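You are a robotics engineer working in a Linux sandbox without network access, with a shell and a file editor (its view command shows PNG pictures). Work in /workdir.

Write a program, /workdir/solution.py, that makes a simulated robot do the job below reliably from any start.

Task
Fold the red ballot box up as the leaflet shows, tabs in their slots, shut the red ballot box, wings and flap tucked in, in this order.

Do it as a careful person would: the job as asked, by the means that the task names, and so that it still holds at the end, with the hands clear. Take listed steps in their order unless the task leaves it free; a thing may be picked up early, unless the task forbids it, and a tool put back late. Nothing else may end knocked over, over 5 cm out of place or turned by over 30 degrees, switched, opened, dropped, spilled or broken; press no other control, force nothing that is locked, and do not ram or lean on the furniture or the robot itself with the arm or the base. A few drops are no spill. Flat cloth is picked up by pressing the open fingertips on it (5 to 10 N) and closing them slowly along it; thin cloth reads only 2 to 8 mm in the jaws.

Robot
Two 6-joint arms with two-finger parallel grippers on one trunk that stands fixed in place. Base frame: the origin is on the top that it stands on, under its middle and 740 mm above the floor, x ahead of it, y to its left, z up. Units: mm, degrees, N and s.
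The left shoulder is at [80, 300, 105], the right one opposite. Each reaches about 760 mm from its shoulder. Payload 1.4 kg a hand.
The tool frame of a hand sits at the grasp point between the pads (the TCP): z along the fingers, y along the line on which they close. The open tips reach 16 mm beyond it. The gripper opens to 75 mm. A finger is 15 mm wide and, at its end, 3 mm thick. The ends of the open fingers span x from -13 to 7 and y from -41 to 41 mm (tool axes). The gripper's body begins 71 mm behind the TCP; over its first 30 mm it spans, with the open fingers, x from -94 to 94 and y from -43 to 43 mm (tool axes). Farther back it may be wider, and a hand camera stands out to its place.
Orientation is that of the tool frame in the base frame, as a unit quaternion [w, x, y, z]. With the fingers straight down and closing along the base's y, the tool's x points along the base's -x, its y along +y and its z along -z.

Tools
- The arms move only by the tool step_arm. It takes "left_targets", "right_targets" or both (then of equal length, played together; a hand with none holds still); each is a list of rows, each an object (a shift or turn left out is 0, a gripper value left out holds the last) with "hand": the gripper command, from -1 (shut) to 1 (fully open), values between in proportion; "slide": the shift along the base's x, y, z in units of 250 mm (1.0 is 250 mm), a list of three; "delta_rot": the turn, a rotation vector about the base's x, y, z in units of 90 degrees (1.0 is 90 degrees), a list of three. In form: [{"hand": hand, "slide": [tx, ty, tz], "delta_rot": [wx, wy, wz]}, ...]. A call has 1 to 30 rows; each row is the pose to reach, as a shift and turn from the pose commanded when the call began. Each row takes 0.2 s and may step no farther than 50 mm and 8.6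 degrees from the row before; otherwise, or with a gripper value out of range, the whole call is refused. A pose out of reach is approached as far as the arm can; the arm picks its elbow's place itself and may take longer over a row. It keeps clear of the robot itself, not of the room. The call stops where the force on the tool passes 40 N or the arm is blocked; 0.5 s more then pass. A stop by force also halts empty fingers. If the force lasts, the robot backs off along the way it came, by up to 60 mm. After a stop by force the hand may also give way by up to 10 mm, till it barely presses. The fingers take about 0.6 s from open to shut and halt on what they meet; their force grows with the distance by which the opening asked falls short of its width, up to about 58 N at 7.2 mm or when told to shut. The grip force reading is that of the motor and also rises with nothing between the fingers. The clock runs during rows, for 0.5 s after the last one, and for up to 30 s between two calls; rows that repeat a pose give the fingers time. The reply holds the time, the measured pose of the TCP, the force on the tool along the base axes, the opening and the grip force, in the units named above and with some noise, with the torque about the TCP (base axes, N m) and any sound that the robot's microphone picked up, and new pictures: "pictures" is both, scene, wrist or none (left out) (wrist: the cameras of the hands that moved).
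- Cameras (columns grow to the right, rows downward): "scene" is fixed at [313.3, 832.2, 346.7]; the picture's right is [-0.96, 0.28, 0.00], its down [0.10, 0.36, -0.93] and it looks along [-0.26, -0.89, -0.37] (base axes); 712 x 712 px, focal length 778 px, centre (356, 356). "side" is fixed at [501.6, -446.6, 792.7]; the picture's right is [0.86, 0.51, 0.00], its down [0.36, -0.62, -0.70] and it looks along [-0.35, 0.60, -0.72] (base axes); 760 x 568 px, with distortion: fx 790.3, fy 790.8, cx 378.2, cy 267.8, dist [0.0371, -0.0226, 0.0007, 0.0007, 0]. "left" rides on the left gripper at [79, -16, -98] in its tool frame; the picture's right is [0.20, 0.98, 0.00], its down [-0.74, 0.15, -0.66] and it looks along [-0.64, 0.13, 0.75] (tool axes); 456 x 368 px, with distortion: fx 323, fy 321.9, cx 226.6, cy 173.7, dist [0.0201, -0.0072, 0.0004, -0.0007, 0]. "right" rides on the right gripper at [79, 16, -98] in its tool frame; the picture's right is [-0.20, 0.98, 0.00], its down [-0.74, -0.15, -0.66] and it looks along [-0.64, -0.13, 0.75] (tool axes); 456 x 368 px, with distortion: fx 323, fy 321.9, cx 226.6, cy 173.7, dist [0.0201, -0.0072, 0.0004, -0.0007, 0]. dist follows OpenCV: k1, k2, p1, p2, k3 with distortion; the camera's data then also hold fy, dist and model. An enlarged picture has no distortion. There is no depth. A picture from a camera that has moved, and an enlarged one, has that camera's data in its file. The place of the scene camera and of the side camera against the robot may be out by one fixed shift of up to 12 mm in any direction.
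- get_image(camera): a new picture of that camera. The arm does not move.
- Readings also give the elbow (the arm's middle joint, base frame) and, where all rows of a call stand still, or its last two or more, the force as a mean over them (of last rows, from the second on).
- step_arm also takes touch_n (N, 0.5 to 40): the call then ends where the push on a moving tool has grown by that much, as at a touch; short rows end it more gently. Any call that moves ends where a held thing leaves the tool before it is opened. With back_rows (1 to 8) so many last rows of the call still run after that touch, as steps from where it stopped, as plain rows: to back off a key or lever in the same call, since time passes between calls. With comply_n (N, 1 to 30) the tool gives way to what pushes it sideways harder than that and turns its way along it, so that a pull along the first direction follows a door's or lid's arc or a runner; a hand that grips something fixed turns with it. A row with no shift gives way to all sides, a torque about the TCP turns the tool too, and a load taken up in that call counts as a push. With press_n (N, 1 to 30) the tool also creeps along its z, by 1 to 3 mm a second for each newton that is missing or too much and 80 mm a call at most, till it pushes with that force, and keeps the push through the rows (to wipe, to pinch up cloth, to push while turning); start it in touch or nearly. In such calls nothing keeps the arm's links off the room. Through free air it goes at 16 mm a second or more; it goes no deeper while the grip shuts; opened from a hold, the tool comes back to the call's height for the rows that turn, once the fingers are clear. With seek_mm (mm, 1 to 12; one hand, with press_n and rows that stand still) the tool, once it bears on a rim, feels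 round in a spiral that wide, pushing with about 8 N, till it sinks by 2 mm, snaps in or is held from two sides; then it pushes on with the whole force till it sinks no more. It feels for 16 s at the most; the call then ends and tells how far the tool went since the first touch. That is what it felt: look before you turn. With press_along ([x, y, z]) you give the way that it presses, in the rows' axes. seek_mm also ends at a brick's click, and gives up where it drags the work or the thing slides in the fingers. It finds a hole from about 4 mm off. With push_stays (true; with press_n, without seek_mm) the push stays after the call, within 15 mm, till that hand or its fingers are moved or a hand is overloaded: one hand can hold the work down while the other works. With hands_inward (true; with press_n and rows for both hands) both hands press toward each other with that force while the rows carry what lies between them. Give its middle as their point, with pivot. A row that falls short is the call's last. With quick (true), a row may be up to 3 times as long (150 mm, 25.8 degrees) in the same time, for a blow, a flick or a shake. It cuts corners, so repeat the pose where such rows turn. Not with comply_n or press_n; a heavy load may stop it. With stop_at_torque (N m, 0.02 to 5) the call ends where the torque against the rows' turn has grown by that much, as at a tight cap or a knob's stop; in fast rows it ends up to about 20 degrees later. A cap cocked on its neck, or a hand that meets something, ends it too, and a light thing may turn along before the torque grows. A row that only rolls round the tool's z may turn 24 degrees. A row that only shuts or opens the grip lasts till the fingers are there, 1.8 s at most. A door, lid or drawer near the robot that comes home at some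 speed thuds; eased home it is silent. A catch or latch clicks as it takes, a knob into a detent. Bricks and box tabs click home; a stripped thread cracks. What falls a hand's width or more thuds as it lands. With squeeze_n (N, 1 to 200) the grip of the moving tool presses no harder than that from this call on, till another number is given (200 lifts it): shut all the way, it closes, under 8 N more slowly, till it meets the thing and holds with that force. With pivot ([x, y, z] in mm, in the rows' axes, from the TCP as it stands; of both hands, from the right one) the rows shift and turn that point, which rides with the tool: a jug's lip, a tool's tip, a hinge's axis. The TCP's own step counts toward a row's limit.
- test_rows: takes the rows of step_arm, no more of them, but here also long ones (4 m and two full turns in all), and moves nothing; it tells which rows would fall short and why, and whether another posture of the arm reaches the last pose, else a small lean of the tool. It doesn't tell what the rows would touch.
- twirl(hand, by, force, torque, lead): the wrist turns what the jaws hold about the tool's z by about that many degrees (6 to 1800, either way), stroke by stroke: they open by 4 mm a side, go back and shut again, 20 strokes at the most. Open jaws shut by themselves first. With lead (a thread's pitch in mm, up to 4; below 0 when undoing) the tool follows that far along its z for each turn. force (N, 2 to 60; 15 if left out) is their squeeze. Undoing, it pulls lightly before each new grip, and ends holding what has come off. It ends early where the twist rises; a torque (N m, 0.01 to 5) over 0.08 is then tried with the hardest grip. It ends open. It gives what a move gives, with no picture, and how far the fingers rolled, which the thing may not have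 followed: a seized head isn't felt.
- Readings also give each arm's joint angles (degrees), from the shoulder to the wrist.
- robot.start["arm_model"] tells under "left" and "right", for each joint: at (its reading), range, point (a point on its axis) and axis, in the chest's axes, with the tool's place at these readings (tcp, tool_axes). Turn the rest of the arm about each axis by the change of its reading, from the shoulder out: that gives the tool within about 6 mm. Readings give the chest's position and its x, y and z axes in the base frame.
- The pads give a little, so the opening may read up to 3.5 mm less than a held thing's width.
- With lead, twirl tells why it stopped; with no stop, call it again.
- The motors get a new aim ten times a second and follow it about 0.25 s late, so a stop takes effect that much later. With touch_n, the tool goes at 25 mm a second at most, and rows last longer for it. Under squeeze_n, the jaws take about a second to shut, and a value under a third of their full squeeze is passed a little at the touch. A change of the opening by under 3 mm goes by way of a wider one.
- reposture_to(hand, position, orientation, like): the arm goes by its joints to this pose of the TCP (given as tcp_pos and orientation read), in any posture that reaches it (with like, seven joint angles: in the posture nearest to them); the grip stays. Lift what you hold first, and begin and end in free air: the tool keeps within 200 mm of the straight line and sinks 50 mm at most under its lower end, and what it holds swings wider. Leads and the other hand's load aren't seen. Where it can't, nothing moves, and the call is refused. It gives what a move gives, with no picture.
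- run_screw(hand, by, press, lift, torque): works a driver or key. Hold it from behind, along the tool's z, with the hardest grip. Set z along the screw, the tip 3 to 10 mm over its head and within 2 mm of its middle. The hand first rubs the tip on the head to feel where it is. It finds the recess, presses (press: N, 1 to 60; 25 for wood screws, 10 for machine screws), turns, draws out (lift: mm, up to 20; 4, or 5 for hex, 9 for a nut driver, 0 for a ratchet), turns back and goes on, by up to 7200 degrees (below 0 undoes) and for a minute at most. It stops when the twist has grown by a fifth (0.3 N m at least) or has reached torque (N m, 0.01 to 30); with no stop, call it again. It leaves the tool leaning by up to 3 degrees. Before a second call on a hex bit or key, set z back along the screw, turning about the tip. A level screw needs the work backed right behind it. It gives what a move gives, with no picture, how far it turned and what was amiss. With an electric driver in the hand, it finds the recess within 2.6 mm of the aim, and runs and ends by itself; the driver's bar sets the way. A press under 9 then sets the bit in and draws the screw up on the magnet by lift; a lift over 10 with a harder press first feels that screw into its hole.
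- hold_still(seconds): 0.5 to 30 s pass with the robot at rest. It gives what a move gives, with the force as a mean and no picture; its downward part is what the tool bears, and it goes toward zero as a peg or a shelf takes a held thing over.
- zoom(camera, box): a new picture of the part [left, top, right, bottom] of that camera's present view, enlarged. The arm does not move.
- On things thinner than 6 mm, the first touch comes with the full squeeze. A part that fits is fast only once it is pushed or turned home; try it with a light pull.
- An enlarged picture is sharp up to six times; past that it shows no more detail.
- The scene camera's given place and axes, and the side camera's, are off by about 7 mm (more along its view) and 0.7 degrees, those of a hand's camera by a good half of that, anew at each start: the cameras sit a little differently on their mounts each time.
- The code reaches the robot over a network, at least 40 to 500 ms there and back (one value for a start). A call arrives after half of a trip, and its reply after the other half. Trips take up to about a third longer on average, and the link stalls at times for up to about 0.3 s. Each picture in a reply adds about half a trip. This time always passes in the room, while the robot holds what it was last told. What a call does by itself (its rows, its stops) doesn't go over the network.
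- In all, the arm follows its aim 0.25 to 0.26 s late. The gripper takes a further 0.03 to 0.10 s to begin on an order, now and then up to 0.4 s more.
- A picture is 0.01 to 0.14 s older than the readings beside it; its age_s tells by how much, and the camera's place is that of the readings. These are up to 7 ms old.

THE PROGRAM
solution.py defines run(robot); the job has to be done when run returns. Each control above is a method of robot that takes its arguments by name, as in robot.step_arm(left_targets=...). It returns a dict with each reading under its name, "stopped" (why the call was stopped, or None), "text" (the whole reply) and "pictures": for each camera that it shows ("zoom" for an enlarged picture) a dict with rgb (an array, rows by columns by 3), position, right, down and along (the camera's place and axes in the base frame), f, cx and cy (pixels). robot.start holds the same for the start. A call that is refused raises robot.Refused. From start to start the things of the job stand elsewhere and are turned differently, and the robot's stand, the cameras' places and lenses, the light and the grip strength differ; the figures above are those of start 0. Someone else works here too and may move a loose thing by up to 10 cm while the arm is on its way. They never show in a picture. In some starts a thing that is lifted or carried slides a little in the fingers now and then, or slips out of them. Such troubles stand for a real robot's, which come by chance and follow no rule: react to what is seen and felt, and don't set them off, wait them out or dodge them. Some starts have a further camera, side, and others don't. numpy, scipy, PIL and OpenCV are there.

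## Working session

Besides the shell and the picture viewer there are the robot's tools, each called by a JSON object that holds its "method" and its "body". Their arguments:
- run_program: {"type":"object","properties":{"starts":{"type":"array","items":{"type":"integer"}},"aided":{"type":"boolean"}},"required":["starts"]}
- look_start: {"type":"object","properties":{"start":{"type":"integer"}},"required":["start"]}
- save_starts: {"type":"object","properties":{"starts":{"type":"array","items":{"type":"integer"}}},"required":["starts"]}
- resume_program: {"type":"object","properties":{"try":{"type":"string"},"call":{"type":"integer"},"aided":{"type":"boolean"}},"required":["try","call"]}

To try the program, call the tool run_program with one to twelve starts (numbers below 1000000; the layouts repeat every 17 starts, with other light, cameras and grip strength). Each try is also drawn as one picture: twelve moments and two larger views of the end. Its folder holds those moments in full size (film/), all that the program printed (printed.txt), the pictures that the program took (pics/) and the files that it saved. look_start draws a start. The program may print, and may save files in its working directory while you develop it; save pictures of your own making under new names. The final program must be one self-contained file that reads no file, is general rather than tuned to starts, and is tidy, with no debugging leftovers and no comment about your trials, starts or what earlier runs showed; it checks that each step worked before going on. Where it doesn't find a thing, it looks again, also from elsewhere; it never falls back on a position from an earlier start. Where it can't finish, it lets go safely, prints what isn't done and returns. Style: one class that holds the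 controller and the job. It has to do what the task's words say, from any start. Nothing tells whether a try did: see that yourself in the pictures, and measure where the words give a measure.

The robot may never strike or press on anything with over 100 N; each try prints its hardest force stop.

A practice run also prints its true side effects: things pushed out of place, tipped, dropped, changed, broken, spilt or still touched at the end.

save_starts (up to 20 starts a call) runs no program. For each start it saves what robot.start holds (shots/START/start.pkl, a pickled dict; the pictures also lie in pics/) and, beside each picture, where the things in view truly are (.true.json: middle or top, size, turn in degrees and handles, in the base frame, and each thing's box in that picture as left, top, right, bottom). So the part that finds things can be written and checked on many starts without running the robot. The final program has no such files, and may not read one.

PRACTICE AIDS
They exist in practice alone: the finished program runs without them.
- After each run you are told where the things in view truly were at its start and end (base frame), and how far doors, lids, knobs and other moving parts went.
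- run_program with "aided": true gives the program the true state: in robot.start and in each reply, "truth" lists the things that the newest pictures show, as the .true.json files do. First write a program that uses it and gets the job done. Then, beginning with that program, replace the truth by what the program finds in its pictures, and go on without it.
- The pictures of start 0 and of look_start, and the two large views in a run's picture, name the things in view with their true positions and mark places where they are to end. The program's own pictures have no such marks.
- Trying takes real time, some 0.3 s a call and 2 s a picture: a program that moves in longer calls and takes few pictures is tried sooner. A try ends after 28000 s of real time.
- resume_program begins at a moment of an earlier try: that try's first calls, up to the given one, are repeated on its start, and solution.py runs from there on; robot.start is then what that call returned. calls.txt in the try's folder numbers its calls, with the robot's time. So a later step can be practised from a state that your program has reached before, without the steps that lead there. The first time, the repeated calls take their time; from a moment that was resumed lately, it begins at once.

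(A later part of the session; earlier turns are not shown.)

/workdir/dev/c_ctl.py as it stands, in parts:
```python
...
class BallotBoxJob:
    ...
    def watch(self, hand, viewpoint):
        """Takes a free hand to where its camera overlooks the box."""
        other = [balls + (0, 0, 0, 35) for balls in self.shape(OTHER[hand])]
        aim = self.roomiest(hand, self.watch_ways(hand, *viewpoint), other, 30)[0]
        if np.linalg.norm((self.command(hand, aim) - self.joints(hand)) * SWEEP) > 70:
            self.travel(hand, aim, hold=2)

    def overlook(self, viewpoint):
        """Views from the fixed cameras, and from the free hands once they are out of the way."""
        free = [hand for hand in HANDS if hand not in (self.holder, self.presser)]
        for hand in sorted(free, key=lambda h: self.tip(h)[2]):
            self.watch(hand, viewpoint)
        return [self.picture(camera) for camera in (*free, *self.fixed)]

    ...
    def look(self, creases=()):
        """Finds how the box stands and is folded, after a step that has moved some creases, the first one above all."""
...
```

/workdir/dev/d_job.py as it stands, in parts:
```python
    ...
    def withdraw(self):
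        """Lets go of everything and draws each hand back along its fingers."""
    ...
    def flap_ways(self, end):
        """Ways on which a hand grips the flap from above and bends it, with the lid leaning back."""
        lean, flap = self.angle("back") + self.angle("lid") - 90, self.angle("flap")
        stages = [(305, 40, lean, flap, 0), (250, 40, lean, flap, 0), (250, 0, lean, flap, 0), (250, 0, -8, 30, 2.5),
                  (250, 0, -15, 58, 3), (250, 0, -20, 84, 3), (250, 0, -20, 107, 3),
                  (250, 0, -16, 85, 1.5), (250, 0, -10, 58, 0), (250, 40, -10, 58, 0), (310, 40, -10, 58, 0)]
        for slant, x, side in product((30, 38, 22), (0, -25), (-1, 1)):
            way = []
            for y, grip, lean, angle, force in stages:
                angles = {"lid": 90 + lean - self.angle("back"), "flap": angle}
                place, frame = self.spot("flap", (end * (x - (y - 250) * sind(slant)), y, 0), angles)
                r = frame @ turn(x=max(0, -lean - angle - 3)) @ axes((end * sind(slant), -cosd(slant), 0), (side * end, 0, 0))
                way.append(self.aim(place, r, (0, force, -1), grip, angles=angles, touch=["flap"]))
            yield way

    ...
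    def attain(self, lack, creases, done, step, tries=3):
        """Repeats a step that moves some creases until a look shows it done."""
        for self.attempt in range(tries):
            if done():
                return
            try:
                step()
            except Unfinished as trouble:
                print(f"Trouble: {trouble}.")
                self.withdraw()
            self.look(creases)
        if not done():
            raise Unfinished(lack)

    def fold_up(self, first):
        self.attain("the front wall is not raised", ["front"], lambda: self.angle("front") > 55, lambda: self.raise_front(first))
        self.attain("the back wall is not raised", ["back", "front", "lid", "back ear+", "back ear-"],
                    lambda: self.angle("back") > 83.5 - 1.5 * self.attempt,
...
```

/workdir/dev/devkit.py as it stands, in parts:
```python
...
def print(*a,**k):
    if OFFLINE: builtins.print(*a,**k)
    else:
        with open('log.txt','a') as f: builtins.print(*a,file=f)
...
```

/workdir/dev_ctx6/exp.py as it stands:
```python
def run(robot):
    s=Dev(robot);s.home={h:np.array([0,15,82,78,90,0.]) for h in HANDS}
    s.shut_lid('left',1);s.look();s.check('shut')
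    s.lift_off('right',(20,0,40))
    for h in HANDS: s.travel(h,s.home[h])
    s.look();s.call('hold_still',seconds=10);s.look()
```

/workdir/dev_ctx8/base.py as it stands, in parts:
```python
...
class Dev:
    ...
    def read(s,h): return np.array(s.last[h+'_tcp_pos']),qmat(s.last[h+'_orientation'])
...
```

```bash
cd /workdir && sed -n 331,580p dev/c_ctl.py; cat dev/exp.py; cat /tmp/sim.py
```

```text
        """How much of the red the box covers in a state, less what it covers of the rest and how unlikely the state is."""
        if state[STATE["back"]] + state[STATE["lid"]] > 183:
            return -np.inf
        frames = panel_frames(state)
        return (sum(view.votes[covered(view, view.pose, frames)].sum() for view in views)
                - 60 * np.log1p(((state - self.box) / spread.clip(1e-3)) ** 2).sum())

    def settle(self, views, state, spread):
        """Shifts the box and turns its large panels for as long as the rating rises."""
        steps = np.diag([1, 1] + [0.5] * (len(STATE) - 2))
        moves = [steps[STATE[name]] for name in ("x", "y", "yaw", "front", "back", "lid", "flap", "back ear+", "back ear-")
                 if spread[STATE[name]] > 3 or name == "yaw"] + [steps[STATE["back"]] - steps[STATE["lid"]]]
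        best = self.rating(views, state, spread)
        for size, move, side in product((24, 12, 12, 6, 6, 3, 3), moves, (1, -1)):
            while (value := self.rating(views, state + side * size * move, spread)) > best:
                state, best = state + side * size * move, value
        return state

    def scan(self, views, state, spread):
        """Tries all angles of the creases that may be anywhere; the edges tell where the red alone does not."""
        for crease in NAMES[1:]:
            if spread[STATE[crease]] < ANYWHERE or crease.startswith(("top", "inner")):
                continue
            borne = np.isin(RIM[:, 0], [INDEX[name] for name in borne_by(crease)])
            options = sorted(crease_options(state, crease, spread), key=lambda option: self.rating(views, option, spread))
            state = max([state] + options[-32:], key=lambda option: self.rating(views, option, spread) + 60 * (option is state)
                        + sum(edge_rating(view, view.pose, panel_frames(option), RIM[borne], RIM[~borne]) for view in views))
        return state

    def fit_box(self, views, start, spread):
        """Fits the box's state to the edges in views; each camera may be off by a little."""
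        n, free = len(STATE), spread == ANYWHERE
        slack = np.ravel([np.repeat((2.5, 0.6) if view.camera in HANDS else (1.0, 0.05), 3) for view in views])

        def model(x):
            frames = panel_frames(x[:n])
            return [((v.pose[0] + e[:3], v.pose[1] @ turn(*e[3:])), frames) for v, e in zip(views, x[n:].reshape(-1, 6))]

        fit = fit_edges(views, model, np.r_[start, 0 * slack], np.r_[np.where(free, start, self.box), 0 * slack],
                        np.r_[np.where(free, 6, spread), slack], (10, 6, 3, 3), 0.08)
        sought, agreed = (np.bincount(np.concatenate(panels), minlength=len(NAMES)) for panels in zip(
            *((m.sought, m.panel[agree]) for m, agree in zip(fit.matches, fit.agree))))
        fit.x, fit.agreement, fit.least = fit.x[:n], agreed.sum() / max(100, sought.sum()), ((agreed + 5) / (sought + 5)).min()
        fit.rating = self.rating(views, fit.x - np.eye(n)[STATE["lid"]], spread) + EDGE_WORTH * (agreed - 0.35 * sought).sum()
        return fit

    def see_box(self, views, creases):
        """The best fit to some views; where the named creases do not explain them, the box or any other crease has moved."""
        for view in views:
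            view.pose = self.camera_pose(view)
            view.votes = red_votes(view, view.pose, self.to_base((0, 0, 30)))
        best = None
        for loose, moved in ((creases, False), (creases, True), (NAMES[1:], False)):
            spread = self.spread(loose)
            state = self.settle(views, self.box if moved else self.scan(views, self.box, spread), spread)
            fit = self.fit_box(views, self.scan(views, state, spread), spread)
            if best is None or fit.rating > best.rating + 600:
                best = fit
            if best.agreement > 0.8 and best.least > 0.3:
                break
        return best

    def look(self, creases=()):
        """Finds how the box stands and is folded, after a step that has moved some creases, the first one above all."""
        views = []
        for end in self.seated:
            self.expect(zip(side_panels(end), ROLLED))
        for viewpoint in self.VIEWS[::-1 if "lid" in creases[:1] else 1]:
            views = [view for view in views if view.camera in HANDS] + self.overlook(viewpoint)
            fit = self.see_box(views, creases)
            if fit.agreement > 0.75 and fit.doubt[:2].max() < 2.8 and all(fit.doubt[STATE[c]] < 2.2 for c in creases[:1]):
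                break
        if fit.agreement < 0.55:
            raise Unfinished("the box is not to be made out")
        self.box = fit.x

    # ------------------------------------------------------------ calibration

    def find_blank(self):
        """Finds the flat blank with the fixed cameras; failing that, with the hands' cameras too."""
        for viewpoint in (None, *self.VIEWS):
            views = self.overlook(viewpoint) if viewpoint else [self.picture(camera) for camera in self.fixed]
            score, (x, y, yaw) = search_blank(views, [self.camera_pose(v) for v in views])
            self.box[[0, 1, 3]] = (x, y, yaw) if score > 0.4 else (200, 0, 90)
            if score > 0.4:
                return
        raise Unfinished("the blank is nowhere to be seen")

    def lies_still(self):
        """Whether the fixed cameras still show the blank where it was."""
        views, frames = [self.picture(camera) for camera in self.fixed], panel_frames(self.box)
        matches = [match_edges(view, self.camera_pose(view), frames, 3) for view in views]
        return sum((abs(m.offset) < 1.5).sum() for m in matches) > 0.7 * sum(len(m.sought) for m in matches)

    def survey_aims(self, hand):
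        """Varied postures from which the hand's camera sees much of the blank."""
        s, frames, random = SIGN[hand], panel_frames(self.box), np.random.default_rng(0)
        view = self.eye[hand]
        place, look = self.mount[hand]
        options = []
        for _ in range(1500):
            tip = self.to_base([random.uniform(-130, 130), random.uniform(-120, 100), random.uniform(50, 150)])
            r = (turn(z=np.degrees(np.arctan2(tip[1] - 300 * s, tip[0] - 60))) @ turn(y=random.uniform(-45, 15))
                 @ turn(x=random.uniform(-45, 45)) @ turn(z=random.uniform(-100, 100)) @ DOWN)
            q = joints_for(hand, (tip, r))
            if joint_room(q) < 10 or s * tip[1] < -70 or not self.is_roomy(hand, q):
                continue
            view.rods, view.hands = STAND, [((tip, r), 0, 5)]
            pixels = silhouette(view, (tip + r @ place, r @ look), frames, RIM[::3]).pixels
            if len(pixels) > 30:
                options.append((np.sqrt(len(pixels)) * np.linalg.det(np.cov(pixels.T)) ** 0.25, q))
            if len(options) >= 90:
                break
        options = [q for _, q in sorted(options, key=lambda o: -o[0])[:45]]
        chosen = options[:1]
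        while len(chosen) < min(8, len(options)):
            chosen.append(max(options, key=lambda q: min(np.linalg.norm((q - c) * [2, 2, 2, 1.5, 1.5, 0.6])
                                                         for c in chosen)))
        return chosen[:1] + sorted(chosen[1:], key=lambda q: q[5])

    def is_roomy(self, hand, q):
        """Whether the uncalibrated hand stays over the blank, well above it and away from the robot."""
        root, middle, tool = arm_shape(hand, q, 0, self.error[hand])
        depth = self.to_box(tool[:, :3])[:, 1]
        return ((tool[:, 2] - tool[:, 3]).min() > 40 and gap(tool, root) > 25 and depth.max() < 230
                and depth.min() > -260 and gap(np.vstack([middle, tool]), STAND_BALLS) > 40)

    def calibrate(self):
        """Finds the errors of arms and cameras, and the blank's place, from pictures of the flat blank."""
        for hand in HANDS:
            self.take_over(hand, (self.sent[hand][0] + [-20, 0, 10], self.sent[hand][1]))
        for _ in range(4):
            self.error = {name: 0 * error for name, error in self.error.items()}
            self.find_blank()
            views, apexes = [self.picture(camera) for camera in self.fixed], []
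            self.adjust(views, [], (14, 9, 5, 3))
            if all(self.survey(hand, views, apexes) for hand in HANDS) and np.median(self.adjust(views, apexes, (5, 3, 3))) > 0.7:
                return
        raise Unfinished("the arms could not be calibrated on the blank")

    def survey(self, hand, views, apexes):
        """Gathers a hand's views of the blank and of its own fingertips; tells whether they can be used."""
        for q in self.survey_aims(hand):
            with suppress(Unfinished):
                self.travel(hand, q, 0, 30, hold=2)
                self.add_view(views, self.picture(hand))
        enough = sum(view.camera == hand for view in views) > 3
        if enough:
            with suppress(Unfinished):
                apexes += self.see_fingertips(hand, views)
        self.travel(hand, HOME, 0)
        return enough and self.lies_still()

    def misread(self, hand, error):
        """How far an arm's errors put the tool from its first reading, which is good to a few millimetres."""
        q = self.first_joints[hand]
        return (true_pose(hand, q, error)[0] - chain(hand, q)[0][0]) / 2

    def add_view(self, views, view):
        """Brings a hand's view into the calibration of its arm."""
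        hand, pose, frames = view.camera, self.camera_pose(view), panel_frames(self.box)
        du, dv = np.degrees(picture_shift(view, pose, frames, 36 if self.error[hand].any() else 54) / view.focal)

        def moved(x):
            return pose[0] + x[:3], pose[1] @ turn(*x[3:])

        def follow(x):
            p, r = moved(x)
            tool = r @ (self.mount[hand][1] @ turn(*self.error[hand][15:])).T
            k = HANDS.index(hand)
            view.hands[k] = ((p - tool @ (self.mount[hand][0] + self.error[hand][12:15]), tool), *view.hands[k][1:])

        fit = fit_edges([view], lambda x: [(moved(x), frames)], [0, 0, 0, dv, -du, 0], np.zeros(6),
                        np.array([10, 10, 10, 4, 4, 4.0]), (16, 12, 8, 5, 3, 3), before=follow)
        if fit.share[0] < 0.6:
            return
        views.append(view)
        view.match = match_edges(view, moved(fit.x), frames, 2)
        own = [v for v in views if v.camera == hand]

        def errors(x):
            return np.concatenate([edge_errors(v, self.camera_pose(v, x), frames, v.match) / 3 for v in own]
                                  + [x / self.ARM_SPREAD, self.misread(hand, x)])

        x = self.error[hand].copy()
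        for _ in range(3):
            base = errors(x)
            x -= np.linalg.lstsq(np.column_stack([(errors(x + d) - base) / 0.02 for d in 0.02 * np.eye(18)]), base,
                                 rcond=None)[0]
        self.error[hand] = x

    def see_fingertips(self, hand, views):
        """Pixels of the fingertips, open and shut, seen against the plain floor of the blank."""
        end = np.sign(self.to_box(SHOULDER[hand])[0])
        aim = self.roomiest(hand, ([self.aim((10 * end, y, 42), turn(z=roll) @ axes((0, -lean, -1), (0, -1, 0)), grip=75)]
                                   for roll in (0, 180, 30, -30, 150, -150, 60, -60, 120, -120, 90, -90)
                                   for lean, y in product((0.45, 0.25), (0, -20))), enough=32)[0]
        found = []
        for grip, sides in ((75, (1, -1)), (0, (0,))):
            aim.grip = grip
            self.travel(hand, aim, hold=5)
            view = self.picture(hand)
            views.append(view)
            p, r = self.pose(hand)
            for side in sides:
                point = np.array([5.7, side * (self.opening(hand) / 2 + 1.1), -0.5])
                guess, behind = project(view, self.camera_pose(view), p + np.array([point, point - [0, 0, 8]]) @ r.T)
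                apex = finger_apex(view, guess, unit(guess - behind))
                if apex is not None:
                    found.append((view, point, apex))
        return found

    def adjust(self, views, apexes, reaches):
        """One fit of the blank's place and all errors to all views; gives the share of the outline found in each."""
        names = sorted({v.camera for v in views})
        spreads = [self.ARM_SPREAD if c in HANDS else self.CAMERA_SPREAD for c in names]
        cuts = np.cumsum([3] + [len(s) for s in spreads])

        def errors_of(x):
            return {**self.error, **dict(zip(names, np.split(x, cuts)[1:]))}

        def model(x):
            state, errors = np.zeros(len(STATE)), errors_of(x)
            state[[0, 1, 3]] = x[:3]
            frames = panel_frames(state)
            return [(self.camera_pose(v, errors[v.camera]), frames) for v in views]

        def tool_errors(x):
            out = [np.zeros(0)] + [self.misread(hand, errors_of(x)[hand]) for hand in HANDS if hand in names]
            for view, point, pixel in apexes:
                error, (place, look) = errors_of(x)[view.camera], self.mount[view.camera]
                out.append((project(view, (place + error[12:15], look @ turn(*error[15:])), point) - pixel) / 0.5)
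            return np.concatenate(out)

        def mask(x):
            for view in views:
                self.mask_robot(view, errors_of(x))

        x = np.concatenate([self.box[[0, 1, 3]]] + [self.error[c] for c in names])
        fit = fit_edges(views, model, x, np.r_[x[:3], np.zeros(len(x) - 3)], np.concatenate([[50, 50, 20]] + spreads),
                        reaches, extra=tool_errors, before=mask)
        self.box[[0, 1, 3]], self.error = fit.x[:3], errors_of(fit.x)
        return fit.share

def run(robot):
    s=Dev(robot)
    try:
        if not STATE_BLOB: s.setup()
        if OFFLINE: s.first='right' if cosd(s.box[3])>0 else 'left'
        s.fold_up(s.first);s.shut(s.first);end='DONE'
    except Unfinished as e: end='UNFINISHED '+str(e)
    except Exception: print(traceback.format_exc());end='CRASH'
    print(end);builtins.print(end,'n',s.n,'t',s.reading['t'],'real',round(time.time()-s.t0))
import sys;sys.argv=['x']
src=open('/workdir/dev/off.py').read().replace("G['run'](R())","");exec(src);G2=dict(G);G2.pop('R',0);globals().update({k:v for k,v in G2.items() if k not in('R','D')})
s=D(R())
def rep(hand,way,o):
    Q=np.array([motor_angles(hand,a.pose,s.error[hand]) for a in way]);J=np.minimum(Q-LOW,HIGH-Q).min(0)
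    Rr=np.array([s.rooms(hand,q,a.grip or 0,panel_frames(a.state),o,a.touch,s.command(hand,a)) for a,q in zip(way,Q)]).min(0)
    return f"room {s.room(hand,way,o):.0f} J{ints(J)} R{ints(Rr.clip(None,99))} {ints([s.room(hand,[a],o) for a in way])}"
def near(hand,a):
    q=motor_angles(hand,a.pose,s.error[hand]);t=np.vstack(s.shapes(hand,q,a.grip or 0)[0][1:]);fr=panel_frames(a.state)
    d={n:(card_distance(fr,t[:,:3],[n])-t[:,3]) for n in NAMES if n not in a.touch};n=min(d,key=lambda n:d[n].min());return f'{short(n)}{d[n].min():.0f}'
```

```bash
cd /workdir && python3 - <<'E'
import re
p='dev/d_job.py';s=open(p).read()
s=s.replace("stages = [(305, 40, lean, flap, 0), (250, 40","stages = [(292, 40, lean, flap, 0), (250, 40")
s=s.replace("for slant, x, side in product((30, 38, 22), (0, -25), (-1, 1)):","for side, x, slant in product((-1, 1), (0, 20, -25), (30, 38, 44, 22)):")
s=s.replace("""                step()
            except Unfinished as trouble:
                print(f"Trouble: {trouble}.")
                self.withdraw()
            self.look(creases)
""","""                step()
                self.look(creases)
            except Unfinished as trouble:
                print(f"Trouble: {trouble}.")
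                self.withdraw()
                self.look(creases)
""")
open(p,'w').write(s)
p='dev/c_ctl.py';s=open(p).read()
s=s.replace("""            self.watch(hand, viewpoint)
        return""","""            with suppress(Unfinished):
                self.watch(hand, viewpoint)
        return""")
open(p,'w').write(s)
E
cat dev/devkit.py; cat dev/off.py; ./mk 014_start11 cal; (time python3 dev/off.py 1) 2>&1 | tail -30
```

```text
import pickle, base64, zlib, time, traceback
from PIL import Image
np.set_printoptions(precision=1, suppress=True, linewidth=200)
TN={'front wall':'front','back wall':'back','lid':'lid','tuck flap':'flap'}
for w,e in (('right','+'),('left','-')):
    TN.update({w+' front ear':'front ear'+e,w+' back ear':'back ear'+e,w+' outer wall':'outer'+e,w+' wall top':'top'+e,w+' inner wall':'inner'+e,w+' lid wing':'wing'+e})
def short(n): return {'front':'F','back':'B','lid':'L','flap':'P'}.get(n) or (''.join(w[0] for w in n.split())+n[-1])
def ints(v): return '['+','.join(f'{x:.0f}' for x in v)+']'
OFFLINE=False
import builtins
def print(*a,**k):
    if OFFLINE: builtins.print(*a,**k)
    else:
        with open('log.txt','a') as f: builtins.print(*a,file=f)
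class Dev(BallotBoxJob):
    def __init__(s,robot):
        s.n=0;s.truth={};s.t0=time.time();s.fresh=set();s.seen=set()
        if STATE_BLOB:
            s.__dict__.update(pickle.loads(zlib.decompress(base64.b64decode(STATE_BLOB))));s.robot=robot;s.t0=time.time();s.__dict__.setdefault('rolling',None);s.clicks=s.clicks if isinstance(s.__dict__.get('clicks'),dict) else {e:2*(e in s.__dict__.get('seated',())) for e in MARK};s.__dict__.setdefault('edge',np.inf);s.__dict__.setdefault('holder',None);s.__dict__.setdefault('presser',None);s.__dict__.setdefault('unsure',set(HANDS))
        else: super().__init__(robot)
        s.note(robot.start)
    def note(s,r):
        if r.get('truth'): s.fresh=set()
        for x in r.get('truth') or []:
            if x['name'].startswith('red ballot box'): s.truth[TN.get(x['name'][15:],x['name'][15:])]=x;s.fresh.add(TN.get(x['name'][15:],''));s.seen.add(TN.get(x['name'][15:],''))
    def call(s,control,**a):
        s.n+=1;r=super().call(control,**a);s.note(r)
        extra=[l for l in r['text'].split('\n') if not l.startswith(('chest','taken','t:','left_','right_')) and 'times;' not in l and 'joints allow' not in l and 'stops so far' not in l]
        if extra: print('TEXT',s.n,extra)
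        return r
    def drive(s,ways,*a,**k):
        for h,w in ways.items():
            for q,g in w:
                if joint_room(q)<1: print('LIMIT',s.n+1,h,ints(q));break
        return super().drive(ways,*a,**k)
    def true_state(s):
        t=s.truth;x=s.box.copy()
        for n in NAMES[1:]:
            if n in t: x[STATE[n]]=t[n]['now']
        x[:2]=t['']['centre'][:2];x[3]=t['']['yaw']
        if 'outer+' in s.fresh and 'outer-' in s.fresh:
            u=np.array(t['outer+']['pivot'])-t['outer-']['pivot'];x[3]=np.degrees(np.arctan2(u[1],u[0]))
        return x
    def gauge(s):
        "offset between my frame and the truth"
        t=s.true_state();s.dyaw=s.box[3]-t[3];s.dpos=s.box[:3]-turn(z=s.dyaw)@t[:3]
    def cheat(s):
        t=s.true_state();t[:3]=turn(z=s.dyaw)@t[:3]+s.dpos;t[3]+=s.dyaw;s.box=t
    def show(s,tag,hands=HANDS):
        t=s.true_state() if s.truth else s.box
        a=' '.join(f"{short(n)}={t[STATE[n]]:.0f}"+('' if n in s.fresh else '?') for n in NAMES[1:] if abs(t[STATE[n]])>1.5 and not(n[:4]=='wing' and 85<t[STATE[n]]<93 and tag[0]==' ') and not(n=='front' and 88<t[STATE[n]]<92) and not(n[-1] in '+-' and n[:4]!='wing' and t[STATE['top'+n[-1]]]>79 and t[STATE['inner'+n[-1]]]>93 and tag!='seat'))
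        b=s.truth.get('',{})
        print(f"{tag}#{s.n}",' '.join(f"{h[0].upper()}{ints(s.tip(h))}f{ints(s.force(h))}g{s.opening(h):.0f}" for h in hands),ints(b.get('centre',s.box[:2])),f"{t[3]:.0f}/{b.get('tilt',0)}",a if a!=getattr(s,'last_a',0) else '');s.last_a=a
    def keep(s,name,view,state=None,overlay=True):
        im=view.rgb.copy()
        if overlay:
            for u in silhouette(view,s.camera_pose(view),panel_frames(s.box if state is None else state)).pixels: cv2.circle(im,tuple(np.round(u).astype(int).tolist()),1,(0,255,255),-1)
        Image.fromarray(im).save(f'v{s.n:03d}_{name}_{view.camera}.jpg',quality=88)
    def snap(s,name,*cams,overlay=False):
        for c in cams or s.fixed: s.keep(name,s.picture(c),overlay=overlay)
    def check(s,name):
        d={k:v for k,v in s.__dict__.items() if k not in('robot','views','fit')};d['reading']={k:v for k,v in s.reading.items() if k!='pictures'}
        for k in('eye','fixed'): d[k]={c:SimpleNamespace(**{a:b for a,b in v.__dict__.items() if a not in('rgb','excess','red')}) for c,v in d[k].items()}
        pickle.dump(d,open(f'ck_{name}.pkl','wb'))
    def roomiest(s,hand,ways,other=None,*a,**k):
        t=time.time();w=super().roomiest(hand,ways,other,*a,**k);o=s.shape(OTHER[hand]) if other is None else other
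        R=np.array([[3*joint_room(q),*s.rooms(hand,q,a.grip or 0,panel_frames(a.state),o,a.touch,s.command(hand,a))] for a in w for q in [motor_angles(hand,a.pose,s.error[hand])]])
        r=turn(z=-w[-1].state[3])@w[-1].pose[1]
        if R.min()<18: print(' plan',hand,ints(R.min(0)),'z',ints(100*r[:,2]),'x',ints(100*r[:,0]),'q',ints(s.command(hand,w[-1])),f'{time.time()-t:.1f}s')
        return w
    def picture(s,cam):
        v=super().picture(cam);v.n=s.n;return v
    def see_box(s,views,creases):
        s.views=views;s.fit=super().see_box(views,creases);s.nsee+=1;return s.fit
    def look(s,creases=()):
        if OFFLINE: s.overlook(s.VIEWS[-1 if 'lid' in creases[:1] else 0]);return
        s.seen=set();before=s.box.copy();s.nsee=0;t0=time.time()
        try: super().look(creases)
        finally:
            if s.nsee:
                f=s.fit;true=None;err=''
                if s.truth:
                    t=s.box.copy();s.box=f.x.copy();s.cheat();true=s.box;s.box=t;e=f.x-true;e[3]=(e[3]+180)%360-180
                    for end in '+-': e[STATE['top'+end]]+=e[STATE['inner'+end]];e[STATE['inner'+end]]=0
                    err=' '.join(f'{short(n) if n in NAMES else n}{e[i]:+.0f}' for n,i in STATE.items() if abs(e[i])>(1.5 if n=='yaw' else 3))
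                    s.fresh=s.seen;s.show('look',[h for h in(s.holder,s.presser) if h])
                else: print(f'look#{s.n}',' '.join(f'{short(n) if n in NAMES else n}={f.x[i]:.0f}' for n,i in STATE.items() if abs(f.x[i])>3))
                print(f' see x{s.nsee} ag{f.agreement:.2f} least{f.least:.2f} {time.time()-t0:.0f}s',('ERR '+err) if err else '')
                pickle.dump(dict(views=[SimpleNamespace(**{a:b for a,b in v.__dict__.items() if a not in('rgb','excess','red','votes')}) for v in s.views],true=true,found=f.x,fresh=s.seen,before=before,creases=creases,holder=s.holder,presser=s.presser,tilt=s.truth.get('',{}).get('tilt',0),error=s.error,mount=s.mount,seated=set(s.seated)),open(f'look_{s.n:03d}.pkl','wb'))
    def attain(s,lack,creases,done,step,tries=3):
        def st():
            s.check(f'{s.n:03d}');print('STEP',lack,creases,'t',s.reading['t'],'real',round(time.time()-s.t0));step()
        super().attain(lack,creases,done,st,tries)
    def follow(s,hand,*a,**k):
        o=super().follow(hand,*a,**k)
        return o
    verbose=1
    def trace(s,hand,aim,lack,offset):
        if s.verbose and not OFFLINE:
            if s.verbose>1: s.snap('t',s.cam)
            s.show(f' lack{ints(lack)}off{ints(offset)}',[hand])
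    cam='side'
    def audit(s,hand,aims,tag=''):
        "clearances of aims: joints, root, mast, other arm, table, card"
        other=s.shape(OTHER[hand]);fr=panel_frames(s.box);g=s.grip[hand]
        for a in aims:
            g=g if a.grip is None else a.grip
            q=motor_angles(hand,a.pose,s.error[hand]);print(tag,ints(s.command(hand,a)),ints(s.rooms(hand,q,g,fr,other)))
    def close(s,name,cam,point,mm=30):
        "zoomed picture round a point given in box axes"
        if cam in HANDS:
            p,r=s.pose(cam);place,look=s.mount[cam];e=s.error[cam];pose=(p+r@(place+e[12:15]),r@look@turn(*e[15:]));v=s.eye[cam]
        else: v=s.fixed[cam];pose=s.camera_pose(v)
        w=s.to_base(np.asarray(point,float));u=project(v,pose,w);h=v.size/v.size[0]*mm*v.focal[0]/np.linalg.norm(w-pose[0]);u=np.clip(u,h,v.size-h)
        r=s.call('zoom',camera=cam,box=[int(x) for x in(*(u-h),*(u+h))])
        im=(255*(r['pictures']['zoom']['rgb']/255.)**.6).astype(np.uint8);Image.fromarray(im).save(f'v{s.n:03d}_{name}_{cam}.jpg',quality=88)
    def point(s,hand,at):
        p,r=s.pose(hand);return s.to_box(p+r@at)
    def lies_still(s):
        r=super().lies_still();print('still',r,s.n,s.truth.get('',{}).get('centre'));return r
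    def find_blank(s):
        super().find_blank();print('found',s.box[:4],s.truth.get('',{}).get('centre'),list(s.fixed))
    def adjust(s,views,apexes,reaches):
        r=super().adjust(views,apexes,reaches);print('share',np.round(r,2).tolist(),'apexes',len(apexes));return r
    def setup(s):
        s.calibrate();print(s.box[:4],{k:v for k,v in s.error.items()})
        if s.truth: s.gauge();print('gauge',s.dpos,s.dyaw)
        s.first='right' if cosd(s.box[3])>0 else 'left';s.check('cal')
"offline run of the built solution.py on an ideal robot (needs a checkpoint blob); args: layout [edge]"
import sys,numpy as np
G={};exec(open('/workdir/solution.py').read(),G)
from scipy.spatial.transform import Rotation
D=G['Dev'];G['OFFLINE']=True
L=[(216,196,118),(133,-30,78),(182,-31,110),(138,46,86),(127,11,-83),(218,98,114),(186,63,111),(189,48,68),(216,-7,73),(214,124,72),(173,-49,54),(186,17,80),(155,-46,103),(164,-16,77),(164,55,109),(158,-35,79),(167,83,89)]
def call(s,control,**a):
    s.n+=1;r=dict(s.reading);r.update(text='',stopped=None)
    if s.rolling and s.grip[G['HANDS'][s.rolling>0]]==7: s.clicks[s.rolling]=2
    if control=='step_arm': r['t']+=.5+.2*len(list(a.values())[0])
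    for h in G['HANDS']:
        p,R=s.sent[h]
        if getattr(s,'want',{}).get(h) is not None:
            pose,load=s.want[h];q=G['motor_angles'](h,pose,s.error[h])+G['FLEX']*G['torques'](h,G['motor_angles'](h,pose,s.error[h]),*load);p,R=G['chain'](h,q)[0]
        r[h+'_tcp_pos']=p-16*R[:,2];r[h+'_orientation']=np.roll(Rotation.from_matrix(R).as_quat(),1);r[h+'_gripper_width']=max(s.grip[h],2.5)
    s.reading=r;return r
D.call=call;D.force=lambda s,h:np.array([0,0,9.]);D.close=D.snap=D.show=D.picture=D.cheat=D.check=lambda *a,**k:None
old,oldt,oldi=D.move,D.travel,D.__init__
def move(s,*a,**k):
    s.want=getattr(s,'want',{})
    for h in G['HANDS']:
        if h in k: w=k[h][-1] if isinstance(k[h],list) else k[h];s.want[h]=(w.pose,w.load)
    old(s,*a,**k)
def travel(s,h,*a,**k):
    s.want=getattr(s,'want',{});s.want[h]=None;oldt(s,h,*a,**k)
def init(s,r):
    oldi(s,r)
    if len(sys.argv)>1: s.box[[0,1,3]]=L[int(sys.argv[1])];s.error={k:0*v for k,v in s.error.items()}
D.move=move;D.travel=travel;D.__init__=init
def edge(s): s.edge=float(sys.argv[2]) if len(sys.argv)>2 else 300
D.find_table_edge=edge
class R: start={}
G['run'](R())
/workdir/runs/014_start11/ck_cal.pkl call 50
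STEP the front wall is not raised ['front'] t 112.7 real 0
STEP the blank does not lie at the table's edge () t 119.5 real 0
STEP the back wall is not raised ['back', 'front', 'lid', 'back ear+', 'back ear-'] t 184.39999999999998 real 2
 plan left [93,89,50,15,27,24,239] z [34,-76,-55] x [-94,-28,-20] q [51,21,136,-5,68,54] 0.4s
STEP the front ear is not folded in ['front ear-'] t 253.60000000000002 real 5
 plan left [79,65,88,43,42,11,139] z [64,0,-77] x [-77,-0,-64] q [41,-8,136,32,53,-57] 0.4s
STEP the back ear is not folded in ['back ear-'] t 328.9999999999999 real 13
 plan left [33,99,148,40,28,10,198] z [49,41,-77] x [87,-19,45] q [30,-4,148,-2,69,107] 0.4s
STEP a side wall is not raised ['outer-'] t 357.5999999999998 real 15
STEP the tabs are not in their slots ['outer-', 'top-', 'inner-'] t 382.9999999999999 real 16
STEP the front ear is not folded in ['front ear+'] t 428.1999999999998 real 19
 plan right [79,65,88,43,42,11,139] z [-64,0,-77] x [77,-0,-64] q [41,-8,136,32,53,-57] 0.4s
STEP the back ear is not folded in ['back ear+'] t 478.5999999999998 real 20
 plan right [33,99,148,40,28,10,198] z [-49,41,-77] x [-87,-19,45] q [30,-4,148,-2,69,107] 0.4s
STEP a side wall is not raised ['outer+'] t 507.1999999999997 real 23
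STEP the tabs are not in their slots ['outer+', 'top+', 'inner+'] t 532.5999999999998 real 24
STEP a wing is not folded in ['wing+'] t 577.7999999999997 real 26
 plan right [48,158,169,70,86,15,248] z [-79,0,-62] x [-62,-0,79] q [18,6,123,46,38,95] 0.1s
STEP a wing is not folded in ['wing-'] t 607.2999999999995 real 29
 plan left [49,156,165,69,86,15,244] z [79,-0,-62] x [62,0,79] q [18,5,124,46,38,95] 0.1s
STEP the flap is not folded ['flap'] t 669.2999999999994 real 32
STEP the lid is not folded ['lid'] t 714.3999999999992 real 34
 plan left [45,121,89,63,106,15,225] z [57,41,-71] x [-82,29,-50] q [77,-11,132,18,103,-30] 0.1s
STEP the lid is not shut ['lid', 'flap'] t 729.9999999999991 real 35
DONE
DONE n 362 t 753.499999999999 real 36

real	0m36.183s
user	0m36.263s
sys	0m0.064s
```

```bash
cd /workdir && ./mk && tail -3 solution.py | cut -c1-200
```

```text
    print(end);builtins.print(end,'n',s.n,'t',s.reading['t'],'real',round(time.time()-s.t0))

STATE_BLOB=None
```

{"method": "run_program", "body": {"starts": [18,19,24,25,27,29,30,32,34,39], "aided": true}}

```text
start 18: the program ran to its end; ended at 936 s after 426 calls; force stops 0; side effects: ballot box front is still touched; picture: runs/061_start18/film.png
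truly, at the start (base frame, mm): red ballot box middle [133.0, -30.0, 2.0], turned 78.0 degrees; red ballot box left front ear middle [194.0, -165.0, 2.0], turned to -0.0 degrees (shut 90.0, open 0.0); red ballot box right inner wall middle [173.0, 165.0, 2.0], turned to 0.0 degrees (shut 90.0, open 0.0); red ballot box right front ear middle [242.0, 70.0, 2.0], turned to -0.0 degrees (shut 90.0, open 0.0); red ballot box right wall top middle [166.0, 131.0, 2.0], turned to 0.0 degrees (shut 90.0, open 0.0); red ballot box right outer wall middle [159.0, 97.0, 2.0], turned to -0.0 degrees (shut 90.0, open 0.0); red ballot box front wall middle [219.0, -48.0, 2.0], turned to 0.0 degrees (shut 90.0, open 0.0); red ballot box left inner wall middle [94.0, -225.0, 2.0], turned to 0.0 degrees (shut 90.0, open 0.0); red ballot box left wall top middle [100.0, -192.0, 2.0], turned to 0.0 degrees (shut 90.0, open 0.0); red ballot box left outer wall middle [107.0, -158.0, 2.0], turned to -0.0 degrees (shut 90.0, open 0.0); red ballot box right back ear middle [73.0, 105.0, 2.0], turned to -0.0 degrees (shut 90.0, open 0.0); red ballot box left back ear middle [25.0, -130.0, 2.0], turned to 0.0 degrees (shut 90.0, open 0.0)
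truly, at the end (base frame, mm): red ballot box middle [239.0, 8.0, 2.0], turned -76.0 degrees; red ballot box front wall middle [184.0, -5.0, 33.0], turned to 90.0 degrees (shut 90.0, open 0.0); red ballot box left inner wall middle [217.0, 97.0, 34.0], turned to 97.1 degrees (shut 90.0, open 0.0); red ballot box left outer wall middle [216.0, 104.0, 33.0], turned to 89.6 degrees (shut 90.0, open 0.0); red ballot box left wall top middle [216.0, 101.0, 65.0], turned to 82.2 degrees (shut 90.0, open 0.0); red ballot box left back ear middle [247.0, 108.0, 32.0], turned to 89.5 degrees (shut 90.0, open 0.0); red ballot box back wall middle [294.0, 22.0, 33.0], turned to 89.6 degrees (shut 90.0, open 0.0); red ballot box right front ear middle [231.0, -99.0, 32.0], turned to 71.9 degrees (shut 90.0, open 0.0); red ballot box lid middle [307.0, 25.0, 119.0], turned to -13.5 degrees (shut 90.0, open 0.0); red ballot box left lid wing middle [281.0, 132.0, 118.0], turned to 0.9 degrees (shut 90.0, open 0.0); red ballot box right lid wing middle [333.0, -82.0, 118.0], turned to -0.7 degrees (shut 90.0, open 0.0); red ballot box right back ear middle [293.0, -80.0, 32.0], turned to 82.0 degrees (shut 90.0, open 0.0); red ballot box right outer wall middle [269.0, -118.0, 2.0], turned to 0.0 degrees (shut 90.0, open 0.0); red ballot box tuck flap middle [326.0, 30.0, 198.0], turned to 0.3 degrees (shut 90.0, open 0.0); red ballot box right inner wall middle [285.0, -182.0, 16.0], turned to -0.9 degrees (shut 90.0, open 0.0); red ballot box right wall top middle [277.0, -152.0, 3.0], turned to 23.2 degrees (shut 90.0, open 0.0)
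truly, parts that move: red ballot box left front ear turns from 90 (shut) to 0 (open) degrees: -0 at the start, -3 to 167.2 on the way, 89.5 at the end; red ballot box right inner wall turns from 90 (shut) to 0 (open) degrees: 0 at the start, -1.2 to 13.8 on the way, -0.9 at the end; red ballot box right front ear turns from 90 (shut) to 0 (open) degrees: -0 at the start, -3 to 158.7 on the way, 71.9 at the end; red ballot box right wall top turns from 90 (shut) to 0 (open) degrees: 0 at the start, 0 to 38.1 on the way, 23.2 at the end; red ballot box right outer wall turns from 90 (shut) to 0 (open) degrees: -0 at the start, -0.9 to 10.3 on the way, 0 at the end; red ballot box front wall turns from 90 (shut) to 0 (open) degrees: 0 at the start, 0 to 136.1 on the way, 90 at the end; red ballot box left inner wall turns from 90 (shut) to 0 (open) degrees: 0 at the start, 0 to 107.4 on the way, 97.1 at the end; red ballot box left wall top turns from 90 (shut) to 0 (open) degrees: 0 at the start, 0 to 98.6 on the way, 82.2 at the end
UNFINISHED a side wall is not raised n 426 t 934.0 real 1432

start 19: the program ran to its end; ended at 1101 s after 542 calls; force stops 0; side effects: none; picture: runs/061_start19/film.png
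truly, at the start (base frame, mm): red ballot box middle [182.0, -31.0, 2.0], turned 110.0 degrees; red ballot box left inner wall middle [251.0, -218.0, 2.0], turned to 0.0 degrees (shut 90.0, open 0.0); red ballot box left wall top middle [239.0, -186.0, 2.0], turned to 0.0 degrees (shut 90.0, open 0.0); red ballot box left front ear middle [305.0, -114.0, 2.0], turned to -0.0 degrees (shut 90.0, open 0.0); red ballot box left outer wall middle [227.0, -153.0, 2.0], turned to -0.0 degrees (shut 90.0, open 0.0); red ballot box right front ear middle [222.0, 111.0, 2.0], turned to -0.0 degrees (shut 90.0, open 0.0); red ballot box left back ear middle [143.0, -174.0, 2.0], turned to 0.0 degrees (shut 90.0, open 0.0); red ballot box right inner wall middle [114.0, 156.0, 2.0], turned to 0.0 degrees (shut 90.0, open 0.0); red ballot box right wall top middle [126.0, 124.0, 2.0], turned to 0.0 degrees (shut 90.0, open 0.0); red ballot box front wall middle [265.0, -1.0, 2.0], turned to 0.0 degrees (shut 90.0, open 0.0); red ballot box right outer wall middle [138.0, 91.0, 2.0], turned to -0.0 degrees (shut 90.0, open 0.0); red ballot box left lid wing middle [56.0, -195.0, 2.0], turned to 0.0 degrees (shut 90.0, open 0.0); red ballot box back wall middle [100.0, -62.0, 2.0], turned to -0.0 degrees (shut 90.0, open 0.0); red ballot box right back ear middle [60.0, 52.0, 2.0], turned to -0.0 degrees (shut 90.0, open 0.0); red ballot box lid middle [18.0, -92.0, 2.0], turned to -0.0 degrees (shut 90.0, open 0.0)
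truly, at the end (base frame, mm): red ballot box middle [237.0, 2.0, 2.0], turned -88.0 degrees; red ballot box left wall top middle [233.0, 97.0, 64.0], turned to 94.8 degrees (shut 90.0, open 0.0); red ballot box left outer wall middle [233.0, 101.0, 33.0], turned to 89.6 degrees (shut 90.0, open 0.0); red ballot box left lid wing middle [237.0, 90.0, 39.0], turned to 88.8 degrees (shut 90.0, open 0.0); red ballot box left inner wall middle [234.0, 94.0, 33.0], turned to 84.8 degrees (shut 90.0, open 0.0); red ballot box right wall top middle [240.0, -93.0, 65.0], turned to 81.0 degrees (shut 90.0, open 0.0); red ballot box right outer wall middle [240.0, -96.0, 33.0], turned to 89.6 degrees (shut 90.0, open 0.0); red ballot box right inner wall middle [240.0, -89.0, 35.0], turned to 98.2 degrees (shut 90.0, open 0.0); red ballot box right lid wing middle [243.0, -85.0, 39.0], turned to 89.1 degrees (shut 90.0, open 0.0); red ballot box lid middle [238.0, 2.0, 62.0], turned to 93.2 degrees (shut 90.0, open 0.0); red ballot box back wall middle [294.0, 4.0, 33.0], turned to 89.1 degrees (shut 90.0, open 0.0); red ballot box tuck flap middle [184.0, 1.0, 32.0], turned to 86.2 degrees (shut 90.0, open 0.0); red ballot box front wall middle [180.0, 0.0, 33.0], turned to 90.1 degrees (shut 90.0, open 0.0); white plug middle [-35.0, 501.0, 7.0], turned 90.0 degrees
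truly, parts that move: red ballot box left inner wall turns from 90 (shut) to 0 (open) degrees: 0 at the start, -0.1 to 111.2 on the way, 84.8 at the end; red ballot box left wall top turns from 90 (shut) to 0 (open) degrees: 0 at the start, 0 to 99 on the way, 94.8 at the end; red ballot box left front ear turns from 90 (shut) to 0 (open) degrees: -0 at the start, -0.6 to 163.7 on the way, 89.5 at the end; red ballot box left outer wall turns from 90 (shut) to 0 (open) degrees: -0 at the start, -0.1 to 90.4 on the way, 89.6 at the end; red ballot box right front ear turns from 90 (shut) to 0 (open) degrees: -0 at the start, -0.3 to 164 on the way, 89.5 at the end; red ballot box left back ear turns from 90 (shut) to 0 (open) degrees: 0 at the start, -68.8 to 163.6 on the way, 89.5 at the end; red ballot box right inner wall turns from 90 (shut) to 0 (open) degrees: 0 at the start, 0 to 109.7 on the way, 98.2 at the end; red ballot box right wall top turns from 90 (shut) to 0 (open) degrees: 0 at the start, 0 to 99.4 on the way, 81 at the end
DONE n 542 t 1100.0 real 1633

start 24: the program ran to its end; ended at 932 s after 445 calls; force stops 0; side effects: ballot box front is still touched; picture: runs/061_start24/film.png
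truly, at the start (base frame, mm): red ballot box middle [189.0, 48.0, 2.0], turned 68.0 degrees; red ballot box right inner wall middle [262.0, 233.0, 2.0], turned to 0.0 degrees (shut 90.0, open 0.0); red ballot box right wall top middle [250.0, 202.0, 2.0], turned to 0.0 degrees (shut 90.0, open 0.0); red ballot box right front ear middle [314.0, 128.0, 2.0], turned to -0.0 degrees (shut 90.0, open 0.0); red ballot box right outer wall middle [237.0, 169.0, 2.0], turned to -0.0 degrees (shut 90.0, open 0.0); red ballot box left front ear middle [226.0, -95.0, 2.0], turned to -0.0 degrees (shut 90.0, open 0.0); red ballot box right back ear middle [153.0, 192.0, 2.0], turned to -0.0 degrees (shut 90.0, open 0.0); red ballot box front wall middle [271.0, 16.0, 2.0], turned to 0.0 degrees (shut 90.0, open 0.0); red ballot box left inner wall middle [116.0, -137.0, 2.0], turned to 0.0 degrees (shut 90.0, open 0.0); red ballot box left wall top middle [129.0, -105.0, 2.0], turned to 0.0 degrees (shut 90.0, open 0.0); red ballot box right lid wing middle [67.0, 215.0, 2.0], turned to 0.0 degrees (shut 90.0, open 0.0); red ballot box left outer wall middle [142.0, -73.0, 2.0], turned to -0.0 degrees (shut 90.0, open 0.0); red ballot box back wall middle [107.0, 81.0, 2.0], turned to -0.0 degrees (shut 90.0, open 0.0); red ballot box lid middle [27.0, 112.0, 2.0], turned to -0.0 degrees (shut 90.0, open 0.0); red ballot box left back ear middle [65.0, -32.0, 2.0], turned to 0.0 degrees (shut 90.0, open 0.0)
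truly, at the end (base frame, mm): red ballot box middle [228.0, 2.0, 2.0], turned -77.0 degrees; red ballot box front wall middle [173.0, -10.0, 33.0], turned to 91.2 degrees (shut 90.0, open 0.0); red ballot box left inner wall middle [208.0, 91.0, 35.0], turned to 98.1 degrees (shut 90.0, open 0.0); red ballot box left outer wall middle [206.0, 98.0, 33.0], turned to 89.6 degrees (shut 90.0, open 0.0); red ballot box left wall top middle [207.0, 95.0, 65.0], turned to 81.2 degrees (shut 90.0, open 0.0); red ballot box left back ear middle [237.0, 102.0, 31.0], turned to 89.5 degrees (shut 90.0, open 0.0); red ballot box back wall middle [282.0, 14.0, 33.0], turned to 91.2 degrees (shut 90.0, open 0.0); red ballot box right lid wing middle [292.0, -96.0, 118.0], turned to 11.8 degrees (shut 90.0, open 0.0); red ballot box left lid wing middle [249.0, 120.0, 119.0], turned to 0.5 degrees (shut 90.0, open 0.0); red ballot box lid middle [273.0, 12.0, 119.0], turned to 7.8 degrees (shut 90.0, open 0.0); red ballot box right front ear middle [218.0, -98.0, 31.0], turned to 89.5 degrees (shut 90.0, open 0.0); red ballot box right inner wall middle [248.0, -87.0, 33.0], turned to 85.8 degrees (shut 90.0, open 0.0); red ballot box right wall top middle [248.0, -91.0, 64.0], turned to 93.6 degrees (shut 90.0, open 0.0); red ballot box right outer wall middle [249.0, -94.0, 33.0], turned to 89.6 degrees (shut 90.0, open 0.0); red ballot box tuck flap middle [261.0, 9.0, 201.0], turned to -0.1 degrees (shut 90.0, open 0.0); ballot box leaflet middle [-280.0, -6.0, 133.0], turned 89.0 degrees
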